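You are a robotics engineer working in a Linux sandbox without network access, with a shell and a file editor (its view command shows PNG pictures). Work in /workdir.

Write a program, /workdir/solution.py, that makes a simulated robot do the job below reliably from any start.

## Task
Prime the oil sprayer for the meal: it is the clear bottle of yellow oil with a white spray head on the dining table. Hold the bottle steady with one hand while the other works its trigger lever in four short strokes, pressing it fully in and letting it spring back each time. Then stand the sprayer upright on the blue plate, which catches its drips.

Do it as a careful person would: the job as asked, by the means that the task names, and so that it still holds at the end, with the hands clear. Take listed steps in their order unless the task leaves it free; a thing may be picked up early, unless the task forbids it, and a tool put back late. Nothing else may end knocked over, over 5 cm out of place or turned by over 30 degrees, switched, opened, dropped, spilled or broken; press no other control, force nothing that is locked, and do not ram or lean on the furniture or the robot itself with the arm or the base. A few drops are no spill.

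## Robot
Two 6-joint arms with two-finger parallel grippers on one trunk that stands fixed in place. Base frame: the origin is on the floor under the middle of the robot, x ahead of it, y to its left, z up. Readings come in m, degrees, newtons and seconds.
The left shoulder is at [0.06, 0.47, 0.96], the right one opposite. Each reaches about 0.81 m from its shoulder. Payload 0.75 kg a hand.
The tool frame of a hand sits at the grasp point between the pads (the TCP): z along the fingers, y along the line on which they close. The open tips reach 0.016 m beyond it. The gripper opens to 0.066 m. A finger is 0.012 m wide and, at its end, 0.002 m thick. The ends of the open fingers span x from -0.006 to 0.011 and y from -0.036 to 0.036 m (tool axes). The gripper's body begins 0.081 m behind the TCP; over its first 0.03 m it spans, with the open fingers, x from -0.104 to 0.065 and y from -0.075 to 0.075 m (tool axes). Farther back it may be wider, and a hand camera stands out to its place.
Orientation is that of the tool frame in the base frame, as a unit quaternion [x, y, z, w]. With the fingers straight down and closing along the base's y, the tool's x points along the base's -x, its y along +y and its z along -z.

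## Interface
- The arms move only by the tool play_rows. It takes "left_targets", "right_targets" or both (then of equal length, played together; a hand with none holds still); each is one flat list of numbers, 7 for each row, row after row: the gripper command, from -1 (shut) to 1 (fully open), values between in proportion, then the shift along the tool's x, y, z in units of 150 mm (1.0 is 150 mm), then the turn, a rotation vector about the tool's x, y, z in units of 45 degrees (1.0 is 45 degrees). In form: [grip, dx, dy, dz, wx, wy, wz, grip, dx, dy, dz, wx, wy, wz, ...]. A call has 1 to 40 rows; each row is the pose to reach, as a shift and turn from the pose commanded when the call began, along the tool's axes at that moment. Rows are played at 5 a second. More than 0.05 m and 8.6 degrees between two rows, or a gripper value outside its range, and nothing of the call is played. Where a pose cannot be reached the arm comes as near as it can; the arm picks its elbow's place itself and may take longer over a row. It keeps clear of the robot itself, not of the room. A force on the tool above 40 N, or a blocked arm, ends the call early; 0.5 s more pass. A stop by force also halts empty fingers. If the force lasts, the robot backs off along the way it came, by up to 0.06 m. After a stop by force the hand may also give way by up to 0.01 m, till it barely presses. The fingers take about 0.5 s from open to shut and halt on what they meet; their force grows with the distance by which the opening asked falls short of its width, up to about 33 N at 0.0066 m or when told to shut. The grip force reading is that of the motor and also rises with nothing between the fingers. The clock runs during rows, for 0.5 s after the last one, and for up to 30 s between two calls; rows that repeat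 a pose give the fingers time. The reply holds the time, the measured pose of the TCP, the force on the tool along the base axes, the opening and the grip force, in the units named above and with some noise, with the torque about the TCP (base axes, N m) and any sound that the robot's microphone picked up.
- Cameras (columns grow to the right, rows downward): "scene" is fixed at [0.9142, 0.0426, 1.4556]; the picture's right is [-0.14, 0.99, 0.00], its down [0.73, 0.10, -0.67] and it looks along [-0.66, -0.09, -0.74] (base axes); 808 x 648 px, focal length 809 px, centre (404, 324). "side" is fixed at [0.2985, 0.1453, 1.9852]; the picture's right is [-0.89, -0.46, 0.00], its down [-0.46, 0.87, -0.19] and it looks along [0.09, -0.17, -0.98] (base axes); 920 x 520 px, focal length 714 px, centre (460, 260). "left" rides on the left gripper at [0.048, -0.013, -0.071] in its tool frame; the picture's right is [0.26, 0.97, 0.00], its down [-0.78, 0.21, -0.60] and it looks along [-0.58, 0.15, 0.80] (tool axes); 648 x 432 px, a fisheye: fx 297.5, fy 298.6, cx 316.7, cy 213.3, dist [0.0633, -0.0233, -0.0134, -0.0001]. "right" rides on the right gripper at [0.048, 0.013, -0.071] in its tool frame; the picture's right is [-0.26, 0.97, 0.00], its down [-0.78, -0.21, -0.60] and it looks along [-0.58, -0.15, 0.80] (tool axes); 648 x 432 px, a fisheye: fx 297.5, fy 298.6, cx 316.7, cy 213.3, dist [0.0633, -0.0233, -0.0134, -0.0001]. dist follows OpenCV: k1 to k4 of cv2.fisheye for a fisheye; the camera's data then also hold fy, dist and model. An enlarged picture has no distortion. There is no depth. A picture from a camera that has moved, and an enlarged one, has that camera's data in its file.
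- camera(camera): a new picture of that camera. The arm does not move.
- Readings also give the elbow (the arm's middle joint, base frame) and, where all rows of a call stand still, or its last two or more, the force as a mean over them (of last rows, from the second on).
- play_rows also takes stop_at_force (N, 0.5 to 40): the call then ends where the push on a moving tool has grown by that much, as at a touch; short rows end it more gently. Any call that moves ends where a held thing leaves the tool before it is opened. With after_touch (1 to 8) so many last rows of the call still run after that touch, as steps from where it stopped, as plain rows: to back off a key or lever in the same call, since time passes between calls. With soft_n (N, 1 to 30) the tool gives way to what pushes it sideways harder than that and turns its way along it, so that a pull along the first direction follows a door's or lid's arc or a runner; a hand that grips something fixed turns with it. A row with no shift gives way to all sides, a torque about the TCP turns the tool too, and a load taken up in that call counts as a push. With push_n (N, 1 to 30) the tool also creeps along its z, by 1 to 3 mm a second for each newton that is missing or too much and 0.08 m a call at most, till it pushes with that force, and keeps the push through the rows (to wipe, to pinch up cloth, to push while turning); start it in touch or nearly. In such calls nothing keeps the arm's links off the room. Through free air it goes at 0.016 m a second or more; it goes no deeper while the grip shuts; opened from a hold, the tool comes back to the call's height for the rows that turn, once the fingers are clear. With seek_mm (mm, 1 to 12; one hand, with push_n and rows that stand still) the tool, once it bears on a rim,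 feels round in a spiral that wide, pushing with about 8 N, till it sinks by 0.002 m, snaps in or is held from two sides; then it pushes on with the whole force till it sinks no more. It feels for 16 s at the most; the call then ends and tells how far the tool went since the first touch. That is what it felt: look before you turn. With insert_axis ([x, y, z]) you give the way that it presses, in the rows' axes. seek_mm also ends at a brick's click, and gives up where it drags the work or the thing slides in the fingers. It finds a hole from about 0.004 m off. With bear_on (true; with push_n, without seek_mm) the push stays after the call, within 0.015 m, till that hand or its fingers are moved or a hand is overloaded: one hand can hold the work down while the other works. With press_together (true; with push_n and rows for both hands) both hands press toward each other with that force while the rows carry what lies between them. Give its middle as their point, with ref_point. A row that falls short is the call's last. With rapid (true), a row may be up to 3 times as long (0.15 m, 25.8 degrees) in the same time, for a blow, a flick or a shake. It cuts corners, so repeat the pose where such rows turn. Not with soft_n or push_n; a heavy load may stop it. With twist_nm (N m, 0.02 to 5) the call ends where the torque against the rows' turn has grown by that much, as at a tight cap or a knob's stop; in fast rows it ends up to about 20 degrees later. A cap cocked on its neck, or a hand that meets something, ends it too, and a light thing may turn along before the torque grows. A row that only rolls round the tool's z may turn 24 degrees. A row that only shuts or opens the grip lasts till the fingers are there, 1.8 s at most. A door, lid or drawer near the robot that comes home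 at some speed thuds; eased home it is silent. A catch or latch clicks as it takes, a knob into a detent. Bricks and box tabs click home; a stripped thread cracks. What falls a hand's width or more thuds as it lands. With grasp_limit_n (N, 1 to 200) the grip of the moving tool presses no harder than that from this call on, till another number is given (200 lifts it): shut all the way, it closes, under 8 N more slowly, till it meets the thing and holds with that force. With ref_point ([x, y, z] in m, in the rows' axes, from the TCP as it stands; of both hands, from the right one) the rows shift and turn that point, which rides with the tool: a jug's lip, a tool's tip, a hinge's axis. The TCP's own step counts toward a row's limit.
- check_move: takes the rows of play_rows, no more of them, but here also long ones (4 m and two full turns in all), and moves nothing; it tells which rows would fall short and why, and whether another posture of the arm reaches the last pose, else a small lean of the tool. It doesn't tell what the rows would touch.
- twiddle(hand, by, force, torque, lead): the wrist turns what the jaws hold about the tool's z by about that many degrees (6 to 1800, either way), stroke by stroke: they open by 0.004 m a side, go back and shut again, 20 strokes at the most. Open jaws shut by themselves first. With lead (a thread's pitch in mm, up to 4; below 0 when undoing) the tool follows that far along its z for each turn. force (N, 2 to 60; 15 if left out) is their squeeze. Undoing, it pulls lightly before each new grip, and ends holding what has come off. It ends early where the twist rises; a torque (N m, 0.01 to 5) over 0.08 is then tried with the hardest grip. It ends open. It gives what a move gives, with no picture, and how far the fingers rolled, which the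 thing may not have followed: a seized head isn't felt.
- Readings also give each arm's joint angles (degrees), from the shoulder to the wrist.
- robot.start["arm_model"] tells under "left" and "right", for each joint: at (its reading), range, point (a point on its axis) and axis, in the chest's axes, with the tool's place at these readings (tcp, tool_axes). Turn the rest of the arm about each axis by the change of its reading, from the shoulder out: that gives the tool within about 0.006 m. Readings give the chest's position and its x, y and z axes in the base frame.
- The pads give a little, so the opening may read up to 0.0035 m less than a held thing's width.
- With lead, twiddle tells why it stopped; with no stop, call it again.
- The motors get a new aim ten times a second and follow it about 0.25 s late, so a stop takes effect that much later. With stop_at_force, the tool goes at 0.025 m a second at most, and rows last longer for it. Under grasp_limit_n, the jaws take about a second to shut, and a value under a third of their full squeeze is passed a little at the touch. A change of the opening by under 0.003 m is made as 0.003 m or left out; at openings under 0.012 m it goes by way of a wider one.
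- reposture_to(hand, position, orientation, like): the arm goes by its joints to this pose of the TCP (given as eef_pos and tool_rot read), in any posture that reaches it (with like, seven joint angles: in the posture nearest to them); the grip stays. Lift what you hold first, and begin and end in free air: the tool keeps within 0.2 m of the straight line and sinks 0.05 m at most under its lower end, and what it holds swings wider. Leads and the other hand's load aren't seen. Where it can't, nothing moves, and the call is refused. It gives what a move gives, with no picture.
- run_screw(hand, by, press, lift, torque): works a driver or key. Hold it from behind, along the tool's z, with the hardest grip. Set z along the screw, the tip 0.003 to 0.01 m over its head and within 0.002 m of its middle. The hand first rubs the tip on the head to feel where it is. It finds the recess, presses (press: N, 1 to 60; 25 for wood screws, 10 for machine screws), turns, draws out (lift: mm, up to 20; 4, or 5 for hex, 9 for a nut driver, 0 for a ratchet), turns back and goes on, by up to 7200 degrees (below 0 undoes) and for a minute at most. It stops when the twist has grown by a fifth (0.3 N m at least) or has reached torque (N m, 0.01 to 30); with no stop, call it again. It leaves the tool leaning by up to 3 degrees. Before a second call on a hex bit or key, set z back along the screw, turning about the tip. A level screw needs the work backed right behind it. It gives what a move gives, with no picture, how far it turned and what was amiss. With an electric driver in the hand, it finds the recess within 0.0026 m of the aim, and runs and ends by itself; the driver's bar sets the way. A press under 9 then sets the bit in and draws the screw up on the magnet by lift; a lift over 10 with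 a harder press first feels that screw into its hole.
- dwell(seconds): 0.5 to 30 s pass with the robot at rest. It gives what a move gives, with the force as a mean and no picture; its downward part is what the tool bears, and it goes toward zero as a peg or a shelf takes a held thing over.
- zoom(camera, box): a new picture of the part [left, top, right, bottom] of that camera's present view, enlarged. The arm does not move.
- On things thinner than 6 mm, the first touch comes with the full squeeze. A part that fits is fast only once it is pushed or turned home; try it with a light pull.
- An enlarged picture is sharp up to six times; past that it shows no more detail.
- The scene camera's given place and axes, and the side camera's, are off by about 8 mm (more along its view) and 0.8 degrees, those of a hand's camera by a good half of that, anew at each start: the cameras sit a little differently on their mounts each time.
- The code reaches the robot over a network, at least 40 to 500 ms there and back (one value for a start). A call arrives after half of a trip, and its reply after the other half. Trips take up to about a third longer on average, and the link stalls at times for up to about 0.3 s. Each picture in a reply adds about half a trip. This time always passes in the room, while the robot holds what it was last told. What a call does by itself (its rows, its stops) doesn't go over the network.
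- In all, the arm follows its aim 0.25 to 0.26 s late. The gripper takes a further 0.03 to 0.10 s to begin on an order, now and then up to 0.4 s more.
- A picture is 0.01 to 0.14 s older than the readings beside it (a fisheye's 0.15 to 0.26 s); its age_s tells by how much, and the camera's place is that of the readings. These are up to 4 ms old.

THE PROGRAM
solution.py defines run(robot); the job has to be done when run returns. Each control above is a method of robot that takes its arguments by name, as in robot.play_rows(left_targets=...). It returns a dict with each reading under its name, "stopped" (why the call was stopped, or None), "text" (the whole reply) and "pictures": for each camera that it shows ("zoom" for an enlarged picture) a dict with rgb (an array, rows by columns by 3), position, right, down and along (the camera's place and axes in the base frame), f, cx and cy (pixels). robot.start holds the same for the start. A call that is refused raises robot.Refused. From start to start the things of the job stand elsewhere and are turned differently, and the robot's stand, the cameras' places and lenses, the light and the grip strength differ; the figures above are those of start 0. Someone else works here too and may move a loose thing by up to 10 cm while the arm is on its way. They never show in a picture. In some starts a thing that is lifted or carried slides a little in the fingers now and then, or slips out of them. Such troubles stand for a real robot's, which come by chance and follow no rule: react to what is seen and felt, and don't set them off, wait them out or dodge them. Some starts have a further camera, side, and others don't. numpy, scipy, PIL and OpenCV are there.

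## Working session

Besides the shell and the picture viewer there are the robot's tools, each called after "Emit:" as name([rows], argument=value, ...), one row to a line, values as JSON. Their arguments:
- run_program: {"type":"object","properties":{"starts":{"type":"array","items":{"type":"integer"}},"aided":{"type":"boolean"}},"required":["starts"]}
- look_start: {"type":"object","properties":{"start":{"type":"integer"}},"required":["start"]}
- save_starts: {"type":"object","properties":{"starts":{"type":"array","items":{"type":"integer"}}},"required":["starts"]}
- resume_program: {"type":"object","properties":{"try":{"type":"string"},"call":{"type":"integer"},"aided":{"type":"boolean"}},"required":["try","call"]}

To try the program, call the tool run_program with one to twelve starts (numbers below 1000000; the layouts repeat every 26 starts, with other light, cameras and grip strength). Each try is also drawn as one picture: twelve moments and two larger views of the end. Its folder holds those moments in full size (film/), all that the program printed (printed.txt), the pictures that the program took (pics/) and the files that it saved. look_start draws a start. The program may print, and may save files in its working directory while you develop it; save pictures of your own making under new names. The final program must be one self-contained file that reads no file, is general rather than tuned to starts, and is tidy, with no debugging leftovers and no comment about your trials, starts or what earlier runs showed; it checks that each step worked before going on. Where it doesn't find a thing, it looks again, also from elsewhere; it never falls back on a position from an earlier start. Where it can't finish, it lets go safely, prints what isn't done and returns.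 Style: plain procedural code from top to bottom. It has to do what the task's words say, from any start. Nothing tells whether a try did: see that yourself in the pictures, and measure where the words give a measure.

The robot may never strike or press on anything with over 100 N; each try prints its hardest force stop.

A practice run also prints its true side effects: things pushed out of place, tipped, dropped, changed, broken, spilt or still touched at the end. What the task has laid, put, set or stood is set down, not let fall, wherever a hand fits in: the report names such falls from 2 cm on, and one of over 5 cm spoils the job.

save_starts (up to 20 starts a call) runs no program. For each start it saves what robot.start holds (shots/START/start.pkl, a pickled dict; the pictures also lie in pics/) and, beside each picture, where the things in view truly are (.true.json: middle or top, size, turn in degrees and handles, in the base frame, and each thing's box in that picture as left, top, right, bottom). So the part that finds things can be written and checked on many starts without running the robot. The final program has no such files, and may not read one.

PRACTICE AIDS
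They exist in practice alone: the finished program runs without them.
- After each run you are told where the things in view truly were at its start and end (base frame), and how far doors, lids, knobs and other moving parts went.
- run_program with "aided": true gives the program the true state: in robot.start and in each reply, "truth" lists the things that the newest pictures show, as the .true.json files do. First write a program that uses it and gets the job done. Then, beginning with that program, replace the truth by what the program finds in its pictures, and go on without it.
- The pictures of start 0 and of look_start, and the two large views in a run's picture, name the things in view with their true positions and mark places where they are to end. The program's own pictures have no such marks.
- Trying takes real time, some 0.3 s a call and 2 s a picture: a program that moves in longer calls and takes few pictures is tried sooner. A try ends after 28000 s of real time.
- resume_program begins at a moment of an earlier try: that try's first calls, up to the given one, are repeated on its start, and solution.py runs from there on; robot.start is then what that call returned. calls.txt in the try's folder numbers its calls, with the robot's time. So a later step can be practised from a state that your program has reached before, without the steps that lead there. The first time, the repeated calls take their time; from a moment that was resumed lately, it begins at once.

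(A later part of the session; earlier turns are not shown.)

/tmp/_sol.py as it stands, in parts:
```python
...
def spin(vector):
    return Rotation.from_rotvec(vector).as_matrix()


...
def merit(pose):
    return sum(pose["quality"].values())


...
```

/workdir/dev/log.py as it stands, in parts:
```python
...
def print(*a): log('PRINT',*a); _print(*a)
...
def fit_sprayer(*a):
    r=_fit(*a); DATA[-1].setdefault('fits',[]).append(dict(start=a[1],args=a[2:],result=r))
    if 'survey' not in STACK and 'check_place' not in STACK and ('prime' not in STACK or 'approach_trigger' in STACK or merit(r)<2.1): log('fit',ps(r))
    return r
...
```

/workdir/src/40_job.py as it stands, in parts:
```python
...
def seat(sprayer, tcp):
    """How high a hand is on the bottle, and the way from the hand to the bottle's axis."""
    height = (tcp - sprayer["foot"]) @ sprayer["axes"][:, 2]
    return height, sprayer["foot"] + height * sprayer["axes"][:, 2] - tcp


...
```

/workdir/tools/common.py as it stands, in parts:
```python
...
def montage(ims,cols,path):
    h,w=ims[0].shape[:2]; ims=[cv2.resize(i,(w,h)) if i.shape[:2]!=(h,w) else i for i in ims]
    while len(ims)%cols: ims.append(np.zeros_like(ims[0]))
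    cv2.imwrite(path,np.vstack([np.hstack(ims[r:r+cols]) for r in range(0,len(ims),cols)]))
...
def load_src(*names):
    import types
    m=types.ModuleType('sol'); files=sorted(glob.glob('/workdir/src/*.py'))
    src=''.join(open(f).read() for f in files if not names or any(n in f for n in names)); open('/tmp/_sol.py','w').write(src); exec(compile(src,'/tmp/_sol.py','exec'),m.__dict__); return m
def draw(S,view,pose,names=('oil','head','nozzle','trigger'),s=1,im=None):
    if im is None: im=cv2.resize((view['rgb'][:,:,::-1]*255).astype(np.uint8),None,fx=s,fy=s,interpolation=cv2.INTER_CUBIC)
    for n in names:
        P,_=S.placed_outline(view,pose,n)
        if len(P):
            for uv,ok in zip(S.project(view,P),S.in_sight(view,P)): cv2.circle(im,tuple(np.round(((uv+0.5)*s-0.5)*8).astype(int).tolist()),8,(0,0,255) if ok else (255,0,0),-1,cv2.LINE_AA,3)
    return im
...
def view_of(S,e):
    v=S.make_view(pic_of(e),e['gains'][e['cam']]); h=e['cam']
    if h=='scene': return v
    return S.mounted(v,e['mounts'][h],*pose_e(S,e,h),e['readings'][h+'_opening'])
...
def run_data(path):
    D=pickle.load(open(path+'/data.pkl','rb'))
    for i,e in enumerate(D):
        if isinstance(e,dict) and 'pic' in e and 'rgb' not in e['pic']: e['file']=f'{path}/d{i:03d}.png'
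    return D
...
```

View /workdir/runs/059_start225/film.png

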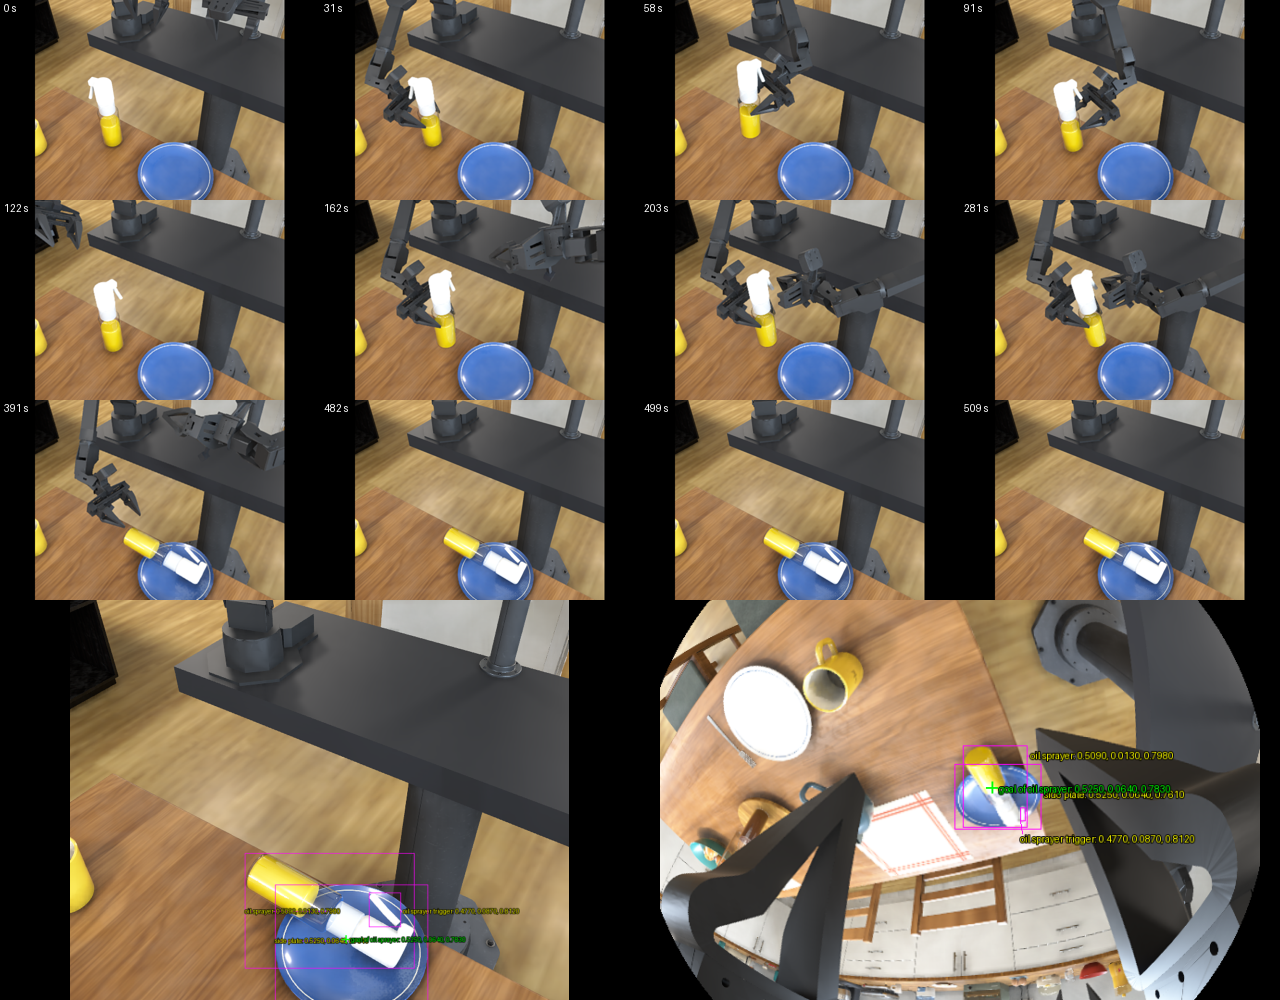

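```bash
cd /workdir; cat tools/hv.py | head -40; python3 tools/hv.py 059_start225:46 059_start225:47 059_start225:48 059_start225:49
```

```text
# hv.py run:idx ... : pictures with the last fit that the program made in them (-r: refit with the present source)
import sys; sys.path.insert(0,'/workdir/tools')
from common import *
S=load_src(); ims=[]; np.set_printoptions(suppress=True); args=[a for a in sys.argv[1:] if a[0]!='-']
for a in args:
    r,i=a.split(':'); e=run_data('/workdir/runs/'+r)[int(i)]; v=view_of(S,e); f,nz=true_foot(e['truth'])
    F=max(e['fits'],key=lambda F:S.merit(F['result'])) if e.get('fits') else None
    p=S.upright(f,nz) if not F else S.fit_sprayer(v,F['start'],*F['args']) if '-r' in sys.argv else F['result']
    print(a,e['tag'],np.round(p['foot']-f,3),np.round(np.degrees(p['axes'][:2,2]),1),{k:round(float(x),2) for k,x in p.get('quality',{}).items()})
    if '-y' in sys.argv: v=dict(v,rgb=np.repeat(v['yellow'][...,None],3,2))
    im=draw(S,v,p,('oil','head')); 
    if e['cam']=='scene':
        c=np.clip(S.project(v,f+[0,0,.1]).astype(int),[162,108],v['size']-[162,108]); im=cv2.resize(im[c[1]-108:c[1]+108,c[0]-162:c[0]+162],None,fx=2,fy=2)
    cv2.putText(im,a,(5,425),0,.5,(0,255,0),1); ims.append(im)
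montage(ims,min(2 if len(ims)<5 else 3,len(ims)),'/tmp/a.png')
059_start225:46  [0.008 0.003 0.015] [ 4.2 -5.9] {'oil': 0.81, 'head': 0.71, 'match': 1.25}
059_start225:47 stand/carry [ 0.012 -0.051  0.022] [ 2.4 22.2] {'oil': 0.25, 'head': 0.45, 'match': 0.89}
059_start225:48 stand/straighten [ 0.011 -0.055  0.009] [ 2.2 21.7] {'oil': 0.24, 'head': 0.32, 'match': 0.87}
059_start225:49 stand [ 0.038 -0.034  0.019] [-19.3   7.8] {'neck': 0.31, 'head': 0.66, 'match': 0.32}
```

View /tmp/a.png

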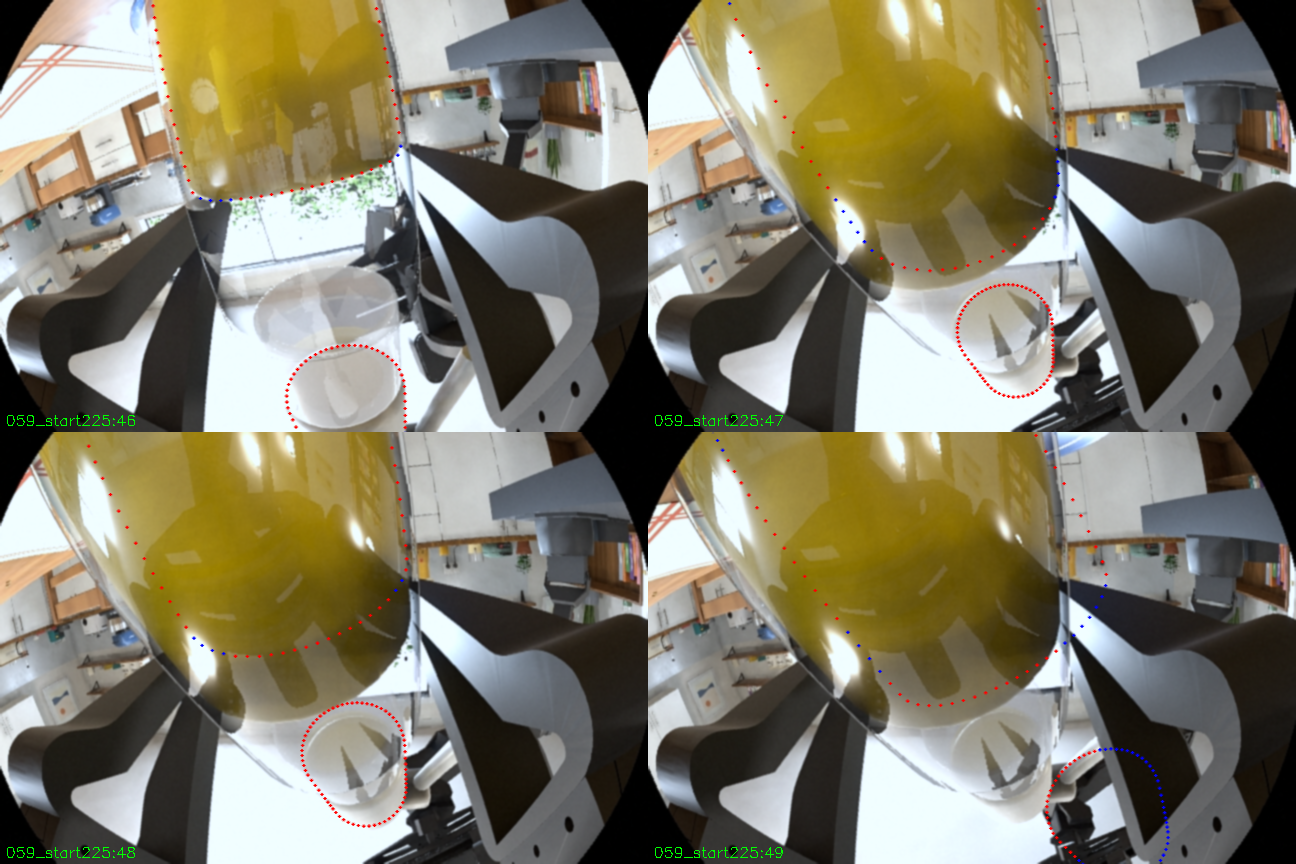

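```bash
cd /workdir; cat tools/common.py | head -50; cat > /tmp/t.py <<'E'
import sys; sys.path.insert(0,'/workdir/tools')
from common import *
from scipy.spatial.transform import Rotation
S=load_src(); np.set_printoptions(suppress=True,precision=3); D=run_data('/workdir/runs/059_start225'); ims=[]
for i in (47,48,49):
    e=D[i]; v=view_of(S,e); r=e['readings']; tcp=np.array(r['right_eef_pos']); tool=Rotation.from_quat(r['right_tool_rot']).as_matrix()
    ex=e['fits'][0]['start']; best=None
    for angle in (-26,26):
        T=S.spin(np.radians(angle)*tool[:,1]); t=dict(ex,foot=tcp+T@(ex['foot']-tcp),axes=T@ex['axes'])
        for reach,lean in ((0.02,14),(0.03,16)):
            f=S.fit_sprayer(v,t,reach,lean); h,o=S.seat(f,tcp)
            print(i,angle,reach,np.degrees(f['axes'][:2,2]).round(1),{k:round(float(x),2) for k,x in f['quality'].items()},round(S.merit(f),2),round(h,3),o@tool,round(np.linalg.norm(f['axes'][:,2]-ex['axes'][:,2]),2))
            if best is None or S.merit(f)>S.merit(best): best=f
    ims.append(draw(S,v,best,('oil','head')))
montage(ims,2,'/tmp/a.png')
E
python3 /tmp/t.py
```

```text
import pickle,json,numpy as np,cv2,glob,os
def load_start(i):
    s=pickle.load(open(f'/workdir/shots/{i}/start.pkl','rb')); t={}
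    for c in s['pictures']:
        for th in json.load(open(f'/workdir/shots/{i}/pics/000_{c}.true.json'))['things']: t[th['name']]=th
    return s,t
def load_pic(path):
    p=json.load(open(path[:-4]+'.json')); p={k:(np.array(v) if isinstance(v,list) else v) for k,v in p.items()}
    p['rgb']=cv2.imread(path)[:,:,::-1].copy(); return p
def proj(p,X):
    d=np.asarray(X,float)-p['position']; x,y,z=d@p['right'],d@p['down'],d@p['along']
    if p.get('model')=='fisheye':
        r=np.hypot(x,y)+1e-12; t=np.arctan2(r,z); k=p['dist']; td=t*(1+k[0]*t**2+k[1]*t**4+k[2]*t**6+k[3]*t**8)
        return np.stack([p['cx']+p['f']*td*x/r,p['cy']+p['fy']*td*y/r],-1)
    z=np.maximum(z,1e-3)
    return np.stack([p['cx']+p['f']*x/z,p['cy']+p.get('fy',p['f'])*y/z],-1)
def montage(ims,cols,path):
    h,w=ims[0].shape[:2]; ims=[cv2.resize(i,(w,h)) if i.shape[:2]!=(h,w) else i for i in ims]
    while len(ims)%cols: ims.append(np.zeros_like(ims[0]))
    cv2.imwrite(path,np.vstack([np.hstack(ims[r:r+cols]) for r in range(0,len(ims),cols)]))
def wire(im,pic,O,taz,R=np.eye(3),col=(0,0,255),s=1):
    a=np.radians(taz); n=np.array([np.cos(a),np.sin(a),0]); m=np.array([-n[1],n[0],0]); th=np.linspace(0,2*np.pi,60)
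    def dr(P): cv2.polylines(im,[np.round(((proj(pic,O+P@R.T)+0.5)*s-0.5)*8).astype(np.int32)],False,col,1,cv2.LINE_AA,3)
    for r,z in ((0.027,0.006),(0.027,0.095),(0.0225,0.135),(0.0235,0.172),(0.0235,0.232)): dr(np.stack([r*np.cos(th),r*np.sin(th),0*th+z],1))
    for seg in ([(0.031,0,0.22),(0.046,0,0.18),(0.051,0,0.166)],[(0,.009,.24),(.038,.009,.24),(.038,-.009,.24),(0,-.009,.24)]): dr(np.array([q[0]*n+q[1]*m+[0,0,q[2]] for q in seg]))
def load_src(*names):
    import types
    m=types.ModuleType('sol'); files=sorted(glob.glob('/workdir/src/*.py'))
    src=''.join(open(f).read() for f in files if not names or any(n in f for n in names)); open('/tmp/_sol.py','w').write(src); exec(compile(src,'/tmp/_sol.py','exec'),m.__dict__); return m
def draw(S,view,pose,names=('oil','head','nozzle','trigger'),s=1,im=None):
    if im is None: im=cv2.resize((view['rgb'][:,:,::-1]*255).astype(np.uint8),None,fx=s,fy=s,interpolation=cv2.INTER_CUBIC)
    for n in names:
        P,_=S.placed_outline(view,pose,n)
        if len(P):
            for uv,ok in zip(S.project(view,P),S.in_sight(view,P)): cv2.circle(im,tuple(np.round(((uv+0.5)*s-0.5)*8).astype(int).tolist()),8,(0,0,255) if ok else (255,0,0),-1,cv2.LINE_AA,3)
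    return im
def true_foot(t):
    o=t['oil sprayer']; a=np.radians(o['yaw']); return np.array([o['centre'][0]+0.004*np.cos(a),o['centre'][1]+0.004*np.sin(a),o['foot_top_z'][0]]),(o['yaw']+360)%360-180
def collected():
    out={}
    for f in sorted(glob.glob('/workdir/runs/00[89]_start*/data.pkl')):
        d=pickle.load(open(f,'rb'))
        if len(d)>5: out[int(f.split('start')[1].split('/')[0])]={(e['tag'],e['cam']):e for e in d}
    return dict(sorted(out.items()))
def views_of(S,d):
    """calibrated views for one collected start"""
    gains={c:S.colour_gains(d['start',c]['pic']['rgb']) for c in('left','right','scene')}; mounts={}; V={}
    def pose(e,h): r=e['readings']; return np.array(r[h+'_eef_pos']),S.Rotation.from_quat(r[h+'_tool_rot']).as_matrix(),r[h+'_opening']
    for h in('left','right'): mounts[h]=S.calibrate_mount(S.make_view(d['start',h]['pic'],gains[h]),*pose(d['start',h],h))
    for (tag,c),e in d.items():
47 -26 0.02 [-13.  -30.5] {'oil': 0.08, 'head': 0.67, 'match': 0.54} 1.29 0.108 [-0.005  0.016  0.006] 0.57
47 -26 0.03 [-10.7 -35.3] {'oil': 0.07, 'head': 0.59, 'match': 0.59} 1.25 0.109 [-0.015  0.02   0.011] 0.65
47 26 0.02 [ 2.  28.2] {'oil': 0.51, 'head': 0.3, 'match': 1.02} 1.83 0.107 [-0.     0.001 -0.001] 0.56
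47 26 0.03 [ 4.7 27.8] {'oil': 0.48, 'head': 0.37, 'match': 1.03} 1.88 0.105 [ 0.    -0.001  0.   ] 0.55
48 -26 0.02 [-14.6 -32.9] {'oil': 0.07, 'head': 0.62, 'match': 0.68} 1.37 0.109 [-0.007  0.017  0.008] 0.63
48 -26 0.03 [  5.  -44.7] {'oil': 0.25, 'head': 0.21, 'match': 0.7} 1.17 0.137 [-0.006  0.001  0.002] 0.83
48 26 0.02 [ 1.8 28.4] {'oil': 0.56, 'head': 0.34, 'match': 0.98} 1.87 0.107 [-0.     0.001 -0.   ] 0.56
48 26 0.03 [ 3.8 27.9] {'oil': 0.48, 'head': 0.33, 'match': 1.01} 1.82 0.105 [ 0. -0.  0.] 0.55
49 -26 0.02 [  2.2 -28.7] {'oil': 0.26, 'head': 0.26, 'match': 0.62} 1.14 0.117 [-0.012  0.006  0.011] 0.44
49 -26 0.03 [  2.9 -38.6] {'oil': 0.26, 'head': 0.27, 'match': 0.74} 1.27 0.133 [-0.021  0.006  0.012] 0.65
49 26 0.02 [ 4.3 27.5] {'oil': 0.38, 'head': 0.31, 'match': 0.89} 1.59 0.105 [ 0.    -0.001 -0.   ] 0.58
49 26 0.03 [ 1.4 24.8] {'oil': 0.42, 'head': 0.45, 'match': 0.99} 1.86 0.108 [-0.001  0.    -0.003] 0.52
```

```bash
cd /workdir; ls; wc -l src/*; cat tools/build.sh; cat tools/ed.py
```

```text
__pycache__
bak
dev
exp
log.txt
pics
runs
shots
solution.py
src
start0
tools
   83 src/00_head.py
  525 src/10_vision.py
  197 src/20_motion.py
  143 src/30_plan.py
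  610 src/40_job.py
 1558 total
#!/bin/bash
cd /workdir; cat src/*.py "$@" > solution.py; python3 -m py_compile solution.py && wc -l solution.py
import re
def sub(f,a,b):
    f='/workdir/src/'+f; s=open(f).read(); assert s.count(a)==1,(f,a,s.count(a)); open(f,'w').write(s.replace(a,b))
def func(f,name,text):
    """replace a whole top-level function (text '' deletes it)"""
    f='/workdir/src/'+f; s=open(f).read(); m=re.search(r'^def '+name+r'\(.*?(?=^\S|\Z)(?<=\n)',s[:],re.S|re.M)
    i=s.index('\ndef '+name+'(')+1; j=re.search(r'\n\n\n(?=\S)|\Z',s[i:]).start()+i
    open(f,'w').write(s[:i]+text.strip('\n')+(s[j:] if j<len(s) else '\n') if text else s[:i]+s[j+3:])
```

```bash
cd /workdir; cat src/40_job.py
```

```text
# ---------------------------------------------------------------- surveying the table

def look(job, camera):
    view = make_view(call(job, "camera", camera=camera)["pictures"][camera], job.gains[camera])
    if camera not in SIDE:
        return view
    return mounted(view, job.mounts[camera], *pose_of(job, camera), job.readings[camera + "_opening"])


def park(job, hand, lookout):
    joints = lookout * MIRROR[hand]
    if np.linalg.norm(pose_error(job, hand, forward(hand, joints))) > 0.05:
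        travel(job, hand, joints)


def slide_to_level(view, foot, level):
    """Where a bottle's foot is, given its height: one picture tells little of its distance."""
    ray = foot - view["eye"]
    return foot + ray * (level - foot[2]) / ray[2]


def glance(job, camera):
    """A new view, and the sprayer in it if it shows."""
    view = look(job, camera)
    fit = search_sprayer(view, TABLE, 2 + 5 * (camera in SIDE))
    return SimpleNamespace(view=view, fit=fit, fixed=camera == "scene",
                           foot=fit and slide_to_level(view, fit["foot"], TABLE))


def glance_from(job, lookout):
    for hand in ("right", "left"):
        park(job, hand, lookout)
    return [glance(job, hand) for hand in ("right", "left")]


def gather_obstacles(views, rough_views, foot, plate):
    """The obstacles in all views. Those whose place is only roughly known add just what the others have missed."""
    found = np.concatenate([search_obstacles(view, foot, plate) for view in views])
    for view in rough_views:
        spots = search_obstacles(view, foot, plate)
        gaps = np.linalg.norm(spots[:, None] - np.vstack([found, foot]), axis=2).min(1)
        found = np.vstack([found, spots[gaps > 0.14]])
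    return found


def survey(job):
    """Find the sprayer, its nozzle, the plate and the obstacles, looking from more places if need be.

    A hand's camera is centimetres off from afar, so the views are shifted to agree on the sprayer's place,
    with the scene camera if it sees it. Returns None if the sprayer or the plate is not in sight.
    """
    glances = glance_from(job, NEAR_LOOKOUT)
    for lookout in LOOKOUTS:
        glances += glance_from(job, lookout) + [glance(job, "scene")]
        sightings = [seen for seen in glances if seen.fit]
        if not sightings:
            continue
        groups = [[other for other in sightings if np.linalg.norm(other.foot - seen.foot) < 0.11] for seen in sightings]
        agreeing = max(groups, key=lambda group: sum(credit(seen.fit) for seen in group))
        agreeing.sort(key=lambda seen: (seen.fixed, credit(seen.fit)), reverse=True)
        views = [dict(seen.view, eye=seen.view["eye"] + agreeing[0].foot - seen.foot) for seen in agreeing]
        plate = next((middle for middle in map(search_plate, views) if middle is not None), None)
        scores = sum(nozzle_scores(seen.view, seen.fit) for seen in agreeing)
        if job.scene:
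            scores += nozzle_guess(job.scene.nozzle, 15)
        nozzle = NOZZLE_ANGLES[scores.argmax()]
        lead = scores.max() - scores[np.abs(wrap(NOZZLE_ANGLES - nozzle)) > 30].max()
        sure = agreeing[0].fixed and (lead > 2 or job.strokes == STROKES)
        if plate is not None and (sure or lookout is LOOKOUTS[-1]):
            foot = agreeing[0].foot
            if np.linalg.norm(foot - plate) < 0.07:
                foot = slide_to_level(views[0], foot, TABLE + PLATE_FLOOR)
            obstacles = gather_obstacles(views, [seen.view for seen in glances if not seen.fit], foot, plate)
            return SimpleNamespace(foot=foot, nozzle=nozzle, plate=plate, fixed=agreeing[0].fixed, obstacles=obstacles,
                                   home=job.scene.home if job.scene else foot, room=search_room(views, foot, plate))
    return None


# ---------------------------------------------------------------- holding the bottle

def direction_of(job, hand):
    return azimuth(pose_of(job, hand)[1][:, 2])


def held_sprayer(job):
    """The pose of the held bottle by the holding arm's readings."""
    tcp, tool = pose_of(job, job.holder)
    return {"foot": tcp + tool @ job.held["foot"], "axes": tool @ job.held["axes"], "pressed": 0.0}


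def held_foot(job):
    """Where the held bottle's foot is in the survey's frame."""
    return held_sprayer(job)["foot"] - job.shift


def held_skew(job):
    """The angle from the holding hand's direction to the nozzle."""
    return wrap(azimuth(held_sprayer(job)["axes"][:, 0]) - direction_of(job, job.holder))


def round_glass(job):
    """Whether the holding fingers are as far apart as the glass is wide."""
    return abs(job.readings[job.holder + "_opening"] - HELD_OPENING) < 0.005


def remember_hold(job, sprayer):
    tcp, tool = pose_of(job, job.holder)
    job.held = {"foot": (sprayer["foot"] - tcp) @ tool, "axes": tool.T @ sprayer["axes"]}


def take_hold(job, hand, sprayer):
    set_grip(job, hand, -1)
    job.holder = hand
    remember_hold(job, sprayer)


def seat(sprayer, tcp):
    """How high a hand is on the bottle, and the way from the hand to the bottle's axis."""
    height = (tcp - sprayer["foot"]) @ sprayer["axes"][:, 2]
    return height, sprayer["foot"] + height * sprayer["axes"][:, 2] - tcp


def measure_hold(job):
    """See how the bottle sits in the hand; returns the view.

    A fit counts only if it has the bottle between the fingers at a height where it is as wide as their opening.
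    """
    view, expected = look(job, job.holder), held_sprayer(job)
    (tcp, tool), axis = pose_of(job, job.holder), expected["axes"][:, 2]
    opening = job.readings[job.holder + "_opening"]
    low, high = GLASS_GRIPS if opening > HELD_OPENING - 0.007 else NECK_GRIPS
    if seat(expected, tcp)[0] < low:
        expected["foot"] = tcp - (low + 0.012) * axis
        remember_hold(job, expected)

    def worth(fit):
        height, offset = seat(fit, tcp)
        possible = low < height < high and np.linalg.norm(offset) < 0.025 and abs(offset @ tool[:, 1]) < 0.006
        return possible * merit(fit) - 0.5 * np.linalg.norm(fit["axes"][:, 2] - axis)

    sprayer = fit_sprayer(view, expected, (0.01, 0.01, 0.03), 14)
    if worth(sprayer) < FAIR_MERIT or not round_glass(job):
        slid = dict(expected, foot=tcp - (high - 0.022) * axis)
        fits = [fit_sprayer(view, slid, (0.015, 0.015, 0.022), 22, lower) for lower in ("oil", "neck")]
        sprayer = max([sprayer, *fits], key=lambda fit: worth(fit) + 0.15 * (fit is sprayer))
    if worth(sprayer) < WEAK_MERIT - 0.05 or opening < HEAD_RADIUS:
        raise Trouble("the bottle is not seen between the fingers")
    remember_hold(job, sprayer)
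    return view


def grip_is_firm(job):
    """Whether the bottle still sits where the fingers closed on it."""
    axis = job.held["axes"][:, 2]
    return (round_glass(job) and np.linalg.norm(job.held["foot"] + GRASP_HEIGHT * axis) < 0.012
            and axis @ aim(0, GRASP_PITCH)[2] > np.cos(np.radians(12)))


def has_moved(job):
    """Whether the scene camera now sees the sprayer somewhere else than it did in the survey."""
    view = look(job, "scene")
    fit = job.scene.fixed and search_sprayer(view, TABLE, 2)
    return bool(fit) and np.linalg.norm(slide_to_level(view, fit["foot"], job.scene.foot[2]) - job.scene.foot) > 0.025


def grasp(job, hand, direction):
    """Close a hand round the glass, steering by its own camera. The open fingers clear it by 3 mm."""
    sprayer = upright(job.scene.foot, job.scene.nozzle)
    descend(job, hand, backed_off(hold_pose(sprayer["foot"], direction), 0.02))
    if has_moved(job):
        raise Trouble("the sprayer has been moved")
    standoff, scores = LOOK_DISTANCE, nozzle_guess(job.scene.nozzle, 10)
    for _ in range(10):
        view = look(job, hand)
        sprayer = fit_sprayer(view, sprayer, 0.008 + 2.6 * standoff ** 2, 4 + 20 * standoff)
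        if merit(sprayer) < (GOOD_MERIT if standoff else WEAK_MERIT):
            raise Trouble("the sprayer is not where it was")
        scores += nozzle_scores(view, sprayer)
        if standoff == LOOK_DISTANCE:
            sprayer["foot"][2] = max(sprayer["foot"][2], TABLE - 0.01)
        lean = spin(np.cross(UP, sprayer["axes"][:, 2]))
        place, attitude = hold_pose(np.zeros(3), direction, standoff)
        offset = pose_error(job, hand, (sprayer["foot"] + lean @ place, attitude))[0] @ attitude
        if standoff > 0.05 or (np.abs(offset) < [0.005, 0.0015 if standoff else 0.004, 0.005]).all():
            if not standoff:
                break
            standoff = next(nearer for nearer in (0.08, 0.033, 0.0) if nearer < standoff)
        place, attitude = hold_pose(np.zeros(3), direction, standoff)
        goal = sprayer["foot"] + lean @ place, lean @ attitude
        drive(job, hand, goal, 0.04 + standoff / 2)
        move(job, hand, goal, 0.04, 0.004)
    else:
        raise Trouble("the fingers do not get round the bottle")
    take_hold(job, hand, pointed(sprayer, NOZZLE_ANGLES[scores.argmax()]))
    job.shift = held_sprayer(job)["foot"] - job.scene.foot
    job.plumb = sprayer["axes"][:, 2] if can_stand(job) else UP, direction
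    measure_hold(job)
    if not grip_is_firm(job):
        raise Trouble("the bottle sits badly between the fingers")


def carry_pose(job, foot, direction):
    """The tool pose that has the held bottle upright, with its foot at a place of the survey's frame.

    What stood upright at the grasp leans a little by the arm's readings; part of that error turns with the hand.
    """
    attitude, (plumb, grasped) = aim(direction, GRASP_PITCH), job.plumb
    plumb = unit(plumb + turn("z", direction - grasped) @ plumb)
    attitude = spin(np.cross(attitude @ job.held["axes"][:, 2], plumb)) @ attitude
    return foot + job.shift - attitude @ job.held["foot"], attitude


def can_stand(job, shift=0, margin=0.0):
    """Whether there is level ground under the held bottle, or so far beside it, and not the slope or rim of the plate."""
    return not PLATE_WELL - margin < np.linalg.norm(on_table(held_foot(job) + shift) - job.scene.plate) < PLATE_RADIUS + 0.04


def draw_in(job):
    """Slide a bottle that stands too far out to be lifted a little way toward the shoulder."""
    hand = job.holder
    for _ in range(4):
        inward = -0.015 * heading(joints_of(job, hand)[0])
        if not (overburdened(job, hand) and can_stand(job, inward) and grip_is_firm(job)):
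            return
        tcp, tool = pose_of(job, hand)
        drive(job, hand, (tcp + inward + 0.002 * UP, tool), 0.03)
        measure_hold(job)


def carry(job, foot, direction):
    """Lift the bottle and take it over a spot in short legs, checking the hold after each."""
    hand = job.holder
    start, facing = on_table(held_foot(job)), direction_of(job, hand)
    legs = int(np.ceil(max(np.linalg.norm(foot - start) / LEG, abs(direction - facing) / 30, 1)))
    aloft = held_foot(job)[2] > TABLE + HOVER / 2
    for part in np.linspace(0, 1, legs + 1)[int(aloft):]:
        waypoint = start + part * (foot - start)
        crossing = part < 1 and PLATE_WELL < np.linalg.norm(waypoint - job.scene.plate) < PLATE_RADIUS + 0.07
        waypoint[2] = TABLE + HOVER + 0.007 * crossing
        for _ in range(3):
            move(job, hand, carry_pose(job, waypoint, facing + part * (direction - facing)), 0.06, 0.005)
            measure_hold(job)
            if not grip_is_firm(job) and can_stand(job):
                raise Trouble("the bottle has slid in the fingers")
            if held_foot(job)[2] > TABLE + HOVER - 0.01:
                break
        else:
            raise Trouble("the bottle does not stay up")


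def sight_held(job):
    """For each view, its line of sight and how far the held bottle is seen from its supposed place beside the plate.

    The scene camera also tells of the plate's place when the holding hand hides the bottle.
    """
    hand, foot = OTHER[job.holder], held_foot(job)
    sights = {}
    for camera, lookout in [("scene", LOOKOUTS[0])] + [(hand, lookout) for lookout in LOOKOUTS]:
        park(job, hand, lookout)
        view = look(job, camera)
        plate, fit = search_plate(view), search_sprayer(view, foot[2], 5 + 5 * (camera in SIDE))
        found = fit and np.linalg.norm(fit["foot"] - foot) < 0.12
        if plate is not None and (found or (camera == "scene" and job.scene.fixed)):
            seen = slide_to_level(view, fit["foot"], foot[2]) if found else foot
            sights[camera] = unit(seen - view["eye"]), (seen - plate) - (foot - job.scene.plate)
        if hand in sights:
            break
    return sights.values()


def check_place(job):
    """Correct the supposed places of the held bottle and the plate by a look; returns by how much.

    A view counts only across its line of sight, and the arm's readings count as much as a view.
    What all views put down as too far off for an error of these readings is a move of the plate.
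    """
    sights = sight_held(job)
    least = min((miss for _, miss in sights), key=np.linalg.norm, default=np.zeros(3))
    if np.linalg.norm(least) > 0.04:
        job.scene.plate = job.scene.plate - least
        return np.linalg.norm(least)
    weight, pull = np.eye(3), np.zeros(3)
    for ray, miss in sights:
        across = np.eye(3) - np.outer(ray, ray)
        weight, pull = weight + across, pull + across @ miss
    drift = np.linalg.solve(weight, pull) * [1, 1, 0]
    job.shift = job.shift - drift
    return np.linalg.norm(drift)


def bring(job, choose, tolerance):
    """Carry the bottle to the place that choose names, until a look shows it there and the plate where it was."""
    for _ in range(4):
        cost, foot, direction = choose()
        if not np.isfinite(cost):
            raise Trouble("the holding hand does not reach the place where the bottle has to go")
        carry(job, foot, direction)
        if check_place(job) < tolerance:
            return


def bring_over_plate(job):
    bring(job, lambda: choose_placing(job.scene, job.holder, direction_of(job, job.holder)), 0.015)


def straighten(job):
    """Make a bottle that has tipped between the pads hang upright again, turning the hand in if the arm is too short."""
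    hand = job.holder
    for _ in range(3):
        measure_hold(job)
        foot = held_foot(job)
        foot[2] = max(foot[2], TABLE + 0.02)
        goals = [carry_pose(job, foot, direction)
                 for direction in np.linspace(direction_of(job, hand), joints_of(job, hand)[0], 12)]
        if np.linalg.norm(pose_error(job, hand, goals[0])[1]) < np.radians(4):
            return
        move(job, hand, next((goal for goal in goals if strain(hand, goal) < np.inf), goals[0]), 0.04, 0.005)


def set_down(job):
    """Lower the bottle in short steps until something bears it."""
    hand = job.holder
    goal, tool = pose_of(job, hand)
    for _ in range(18):
        before, goal = pose_of(job, hand)[0][2], goal - 0.01 * UP
        drive(job, hand, (goal, tool), 0.02)
        height = pose_of(job, hand)[0][2]
        if (before - height < 0.003 and height - goal[2] > 0.017) or job.readings[hand + "_opening"] < HEAD_RADIUS:
            return
    raise Trouble("the bottle finds nothing to stand on")


def watch(job, hand, sprayer, pulled=(0, 0, 0)):
    """The standing bottle as an open hand sees it now, or else as it was. It may have followed the hand's last pull."""
    view, guess = look(job, hand), dict(sprayer, foot=sprayer["foot"] + np.multiply(pulled, 0.4))
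    reach = 0.01 + 0.4 * np.linalg.norm(pulled)
    fit = max((fit_sprayer(view, guess, reach, 8, lower) for lower in ("oil", "neck")), key=merit)
    return fit if merit(fit) > WEAK_MERIT else sprayer


def centre(job, hand, sprayer):
    """Centre an open hand on the bottle, which may have settled against a finger."""
    for _ in range(3):
        tcp, tool = pose_of(job, hand)
        aside = seat(sprayer, tcp)[1] @ tool[:, 1]
        if abs(aside) < 0.0015:
            break
        drive(job, hand, (tcp + np.clip(aside, -0.005, 0.005) * tool[:, 1], tool), 0.02)
        sprayer = watch(job, hand, sprayer)
    return sprayer


def unhook(job, hand, sprayer):
    """Lower an open hand that may have caught the trigger. Where it meets the top of the glass, it backs off."""
    for _ in range(6):
        sprayer = centre(job, hand, sprayer)
        tcp, tool = pose_of(job, hand)
        if tcp[2] - job.shift[2] < TABLE + GRASP_HEIGHT - 0.005:
            break
        drive(job, hand, (tcp - 0.015 * UP, tool), 0.02)
        reached = pose_of(job, hand)[0]
        if tcp[2] - reached[2] < 0.009:
            drive(job, hand, (reached + 0.006 * UP, tool), 0.02)
        sprayer = watch(job, hand, sprayer)
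    return sprayer


def stand(job):
    """Stand the held bottle on level ground, take the pressure off it and open the hand; returns it as seen then."""
    hand = job.holder
    if not can_stand(job, margin=0.012):
        with suppress(Trouble):
            bring_over_plate(job)
    if job.readings[hand + "_opening"] > HEAD_RADIUS:
        with suppress(Trouble):
            straighten(job)
        set_down(job)
    with suppress(Trouble):
        measure_hold(job)
    sprayer = held_sprayer(job)
    job.holder, job.scene.nozzle = None, azimuth(sprayer["axes"][:, 0])
    settle(job, hand)
    set_grip(job, hand, 1)
    return watch(job, hand, sprayer)


def release(job, hand, sprayer):
    """Draw an open hand back until the bottle is seen to stand clear of it."""
    stood = sprayer = centre(job, hand, sprayer)
    along = heading(direction_of(job, hand))
    pull = -0.025 * along
    for _ in range(8):
        tcp, tool = pose_of(job, hand)
        if seat(sprayer, tcp)[1] @ along > WAY_BACK - 0.003:
            return
        move(job, hand, (tcp + pull, tool), 0.05, 0.012)
        before, sprayer = sprayer, watch(job, hand, sprayer, pull)
        if sprayer is before or (seat(stood, tcp)[1] - seat(sprayer, tcp)[1]) @ along > 0.012:
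            sprayer = unhook(job, hand, sprayer)


def rise(job, hand):
    """Raise an empty hand clear of the table and open it."""
    travel(job, hand, raised(hand, pose_of(job, hand)))
    job.low[hand] = False
    if job.grip[hand] < 1:
        set_grip(job, hand, 1)


def withdraw(job, hand):
    """Draw an empty hand back along its fingers and raise it. One that has worked the trigger first steps aside."""
    tcp, tool = pose_of(job, hand)
    if job.holder:
        tcp = tcp + 0.015 * held_sprayer(job)["axes"][:, 0]
        drive(job, hand, (tcp, tool), 0.05)
    move(job, hand, (tcp - WAY_BACK * heading(direction_of(job, hand)), tool), 0.05, 0.015)
    rise(job, hand)


def let_go(job):
    """Stand the bottle if it is held, again if it is seen to lean, and take both hands away from the table."""
    holder = job.holder
    for hand in SIDE:
        if job.low[hand] and hand != holder:
            withdraw(job, hand)
    if not holder:
        return
    sprayer = stand(job)
    for _ in range(2):
        if sprayer["axes"][2, 2] < np.cos(np.radians(GREATEST_LEAN)):
            take_hold(job, holder, sprayer)
            job.plumb = UP, direction_of(job, holder)
            with suppress(Trouble):
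                straighten(job)
                check_place(job)
            sprayer = stand(job)
    release(job, holder, sprayer)
    rise(job, holder)


# ---------------------------------------------------------------- working the trigger

def trigger_angle(job):
    """How far the trigger is pressed, in degrees, as the holding hand's camera sees it."""
    view = measure_hold(job)
    sprayer = fit_trigger(view, held_sprayer(job))
    if sprayer["quality"].get("trigger", 0) < 0.3:
        raise Trouble("the holding hand does not see the trigger")
    remember_hold(job, sprayer)
    return sprayer["pressed"]


def sight_trigger(job, hand, skew):
    """Bring the free hand to where its camera shows the held sprayer well; returns the sprayer as seen from there.

    If the trigger turns out to be too far for that arm, the holding hand brings it nearer.
    """
    sprayer = upright(held_foot(job), azimuth(held_sprayer(job)["axes"][:, 0]))
    descend(job, hand, backed_off(viewing_pose(hand, sprayer, skew, 0), -0.01))
    for near in range(6):
        view = look(job, hand)
        fits = [fit_sprayer(view, sprayer, 0.03 if near else 0.06, 9, lower) for lower in ("oil", "neck")]
        seen = max((refine_sprayer(view, fit, list(CUES), (0.004, 3, 1, 0.01), [4, 3, 2, 2]) for fit in fits), key=merit)
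        if merit(seen) < SURE_MERIT:
            break
        surprise = trigger_tip(seen) - trigger_tip(sprayer)
        sprayer["foot"] += surprise
        excess = stretch_of(hand, press_pose(sprayer, skew)) - LONGEST_STRETCH
        if excess > 0.003:
            nearer = -(excess + 0.005) * heading(inverse(hand, *press_pose(sprayer, skew))[0])
            carry(job, on_table(held_foot(job)) + nearer, direction_of(job, job.holder))
            sprayer["foot"] += nearer
        elif near and np.linalg.norm(surprise) < 0.012:
            return seen
        move(job, hand, viewing_pose(hand, sprayer, skew), 0.08, 0.004)
    raise Trouble("the free hand does not find the trigger")


def approach_trigger(job, hand, skew):
    """Close the free hand and line it up with the trigger; returns the pose to press from.

    The bottle hangs upright, so a lean that it seems to have is an error in the hand's readings,
    and the way to the trigger is turned back by as much.
    """
    sprayer = sight_trigger(job, hand, skew)
    way = trigger_tip(sprayer) - pose_of(job, hand)[0]
    sprayer["foot"] += spin(np.cross(sprayer["axes"][:, 2], UP)) @ way - way
    set_grip(job, hand, -1)
    move(job, hand, press_pose(sprayer, skew, 0.055), 0.08, 0.004)
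    return press_pose(sprayer, skew)


def stroke(job, hand, side):
    """Press the trigger ever harder until it is seen at its stop or goes no farther, and let it spring back.

    The pressing hand swings about its wrist while both arms brace against the force. Shoulders and elbows leave
    part of it to their friction, which keeps the force that the robot reckons from its motors under its limit.
    """
    holder, (tcp, tool) = job.holder, pose_of(job, hand)
    outward, axis = side * pose_of(job, holder)[1][:, 1], held_sprayer(job)["axes"][:, 2]
    joints = {name: joints_of(job, name) for name in SIDE}
    brace = {hand: push_lead(hand, joints[hand], -outward),
             holder: push_lead(holder, joints[holder], outward, trigger_tip(job.held))}
    now = rest = {name: joints[name] + job.lead[name] for name in SIDE}
    angles = {}
    try:
        while True:
            swung = spin(side * (READY_GAP - 0.002 + 0.0006 * job.push) / HAND * axis) @ tool
            leads = {name: job.push * brace[name] for name in SIDE}
            aims = {name: rest[name] + leads[name] - np.clip(leads[name], -UNBRACED, UNBRACED) for name in SIDE}
            aims[hand] += inverse(hand, tcp + HAND * (swung - tool)[:, 2], swung) - joints[hand]
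            stopped = play(job, {name: np.linspace(now[name], aims[name], 5) for name in SIDE})
            now = {name: joints_of(job, name) + job.lead[name] for name in SIDE} if stopped else aims
            angles[job.push] = trigger_angle(job)
            angle = max(angles.values())
            enough = next(push for push in angles if angles[push] > angle - 0.6)
            alike = [push for push in angles if push >= enough and angles[push] > angle - 1.5]
            if len(alike) > 1 and angle > TRIGGER_IN - 1.5 * (len(alike) > 2):
                job.fully_in, job.push = min(angle - 0.6, job.fully_in), enough
            last_try = stopped or job.push >= HARDEST_PUSH or not grip_is_firm(job)
            if angle > job.fully_in or (last_try and angle > TRIGGER_IN - bool(stopped)):
                job.strokes += 1
                return
            if stopped:
                return
            if last_try or (angle < TRIGGER_OUT / 2 and job.push > 12):
                raise Trouble("the trigger does not go fully in")
            step = np.clip(0.03 * job.push * (20 - angle), 2 if job.push > 14 else 4, 4.5)
            job.push = min(job.push + step, HARDEST_PUSH)
    finally:
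        play(job, {name: np.linspace(now[name], rest[name], 5) for name in SIDE})


def prime(job):
    """Work the trigger until the sprayer has had all its strokes."""
    hand, skew = OTHER[job.holder], held_skew(job)
    place, attitude = approach_trigger(job, hand, skew)
    place -= trigger_tip(held_sprayer(job))
    job.fully_in, job.push = TRIGGER_STOP, LIGHTEST_PUSH
    for _ in range(STROKES + 3):
        if trigger_angle(job) > TRIGGER_OUT:
            raise Trouble("the trigger has not sprung back")
        if job.strokes == STROKES:
            withdraw(job, hand)
            return
        if not grip_is_firm(job):
            raise Trouble("the bottle has slid in the fingers")
        move(job, hand, (place + trigger_tip(held_sprayer(job)), attitude), 0.08, 0.003)
        settle(job, hand)
        stroke(job, hand, np.sign(skew))
    raise Trouble("the strokes keep being stopped")


# ---------------------------------------------------------------- the job

def begin(robot):
    job = SimpleNamespace(robot=robot, readings=robot.start, scene=None, holder=None,
                          strokes=0, tried=[], fruitless=0,
                          grip=dict.fromkeys(SIDE, 1), low=dict.fromkeys(SIDE, False),
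                          lead=dict.fromkeys(SIDE, np.zeros(6)), trim=dict.fromkeys(SIDE, np.zeros(6)))
    pictures = robot.start["pictures"]
    job.gains = {camera: colour_gains(pictures[camera]["rgb"]) for camera in ("scene", *SIDE)}
    job.mounts = {hand: calibrate_mount(make_view(pictures[hand], job.gains[hand]), *pose_of(job, hand),
                                        robot.start[hand + "_opening"]) for hand in SIDE}
    return job


def handle_sprayer(job):
    """Take the sprayer and finish the job with it, or else bring it where it stands handier for the next grasp."""
    plan = plan_grasp(job.scene, job.strokes == STROKES, job.tried)
    job.tried.append((plan.hand, plan.grasp, job.scene.foot))
    job.fruitless += 1
    grasp(job, plan.hand, plan.grasp)
    job.fruitless = 0
    draw_in(job)
    if not plan.final:
        bring(job, lambda: (0, plan.foot, plan.direction), 0.02)
        return
    if job.strokes < STROKES:
        skew = held_skew(job)
        if abs(abs(skew) - 90) > GREATEST_SKEW:
            raise Trouble("the trigger does not point to the side of the holding hand")
        bring(job, lambda: choose_station(job.scene, plan.hand, skew), 0.025)
        prime(job)
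    bring_over_plate(job)


def run(robot):
    job = begin(robot)
    for attempt in range(ATTEMPTS + 1):
        placed = False
        try:
            let_go(job)
            scene = survey(job) or survey(job)
            placed = scene is not None and np.linalg.norm(scene.foot - scene.plate) < PLATE_WELL
            if placed and job.strokes == STROKES:
                print("The sprayer is primed and stands on the blue plate.")
                return
            if not scene or attempt >= ATTEMPTS - 1 or job.fruitless == FRUITLESS_GRASPS:
                break
            job.scene = scene
            handle_sprayer(job)
        except (Trouble, robot.Refused) as trouble:
            print(f"Starting again: {trouble}")
    if job.strokes < STROKES:
        print(f"Not done: {STROKES - job.strokes} of the {STROKES} strokes are missing.")
    if not placed:
        print("Not done: the sprayer is not seen standing on the blue plate.")
```

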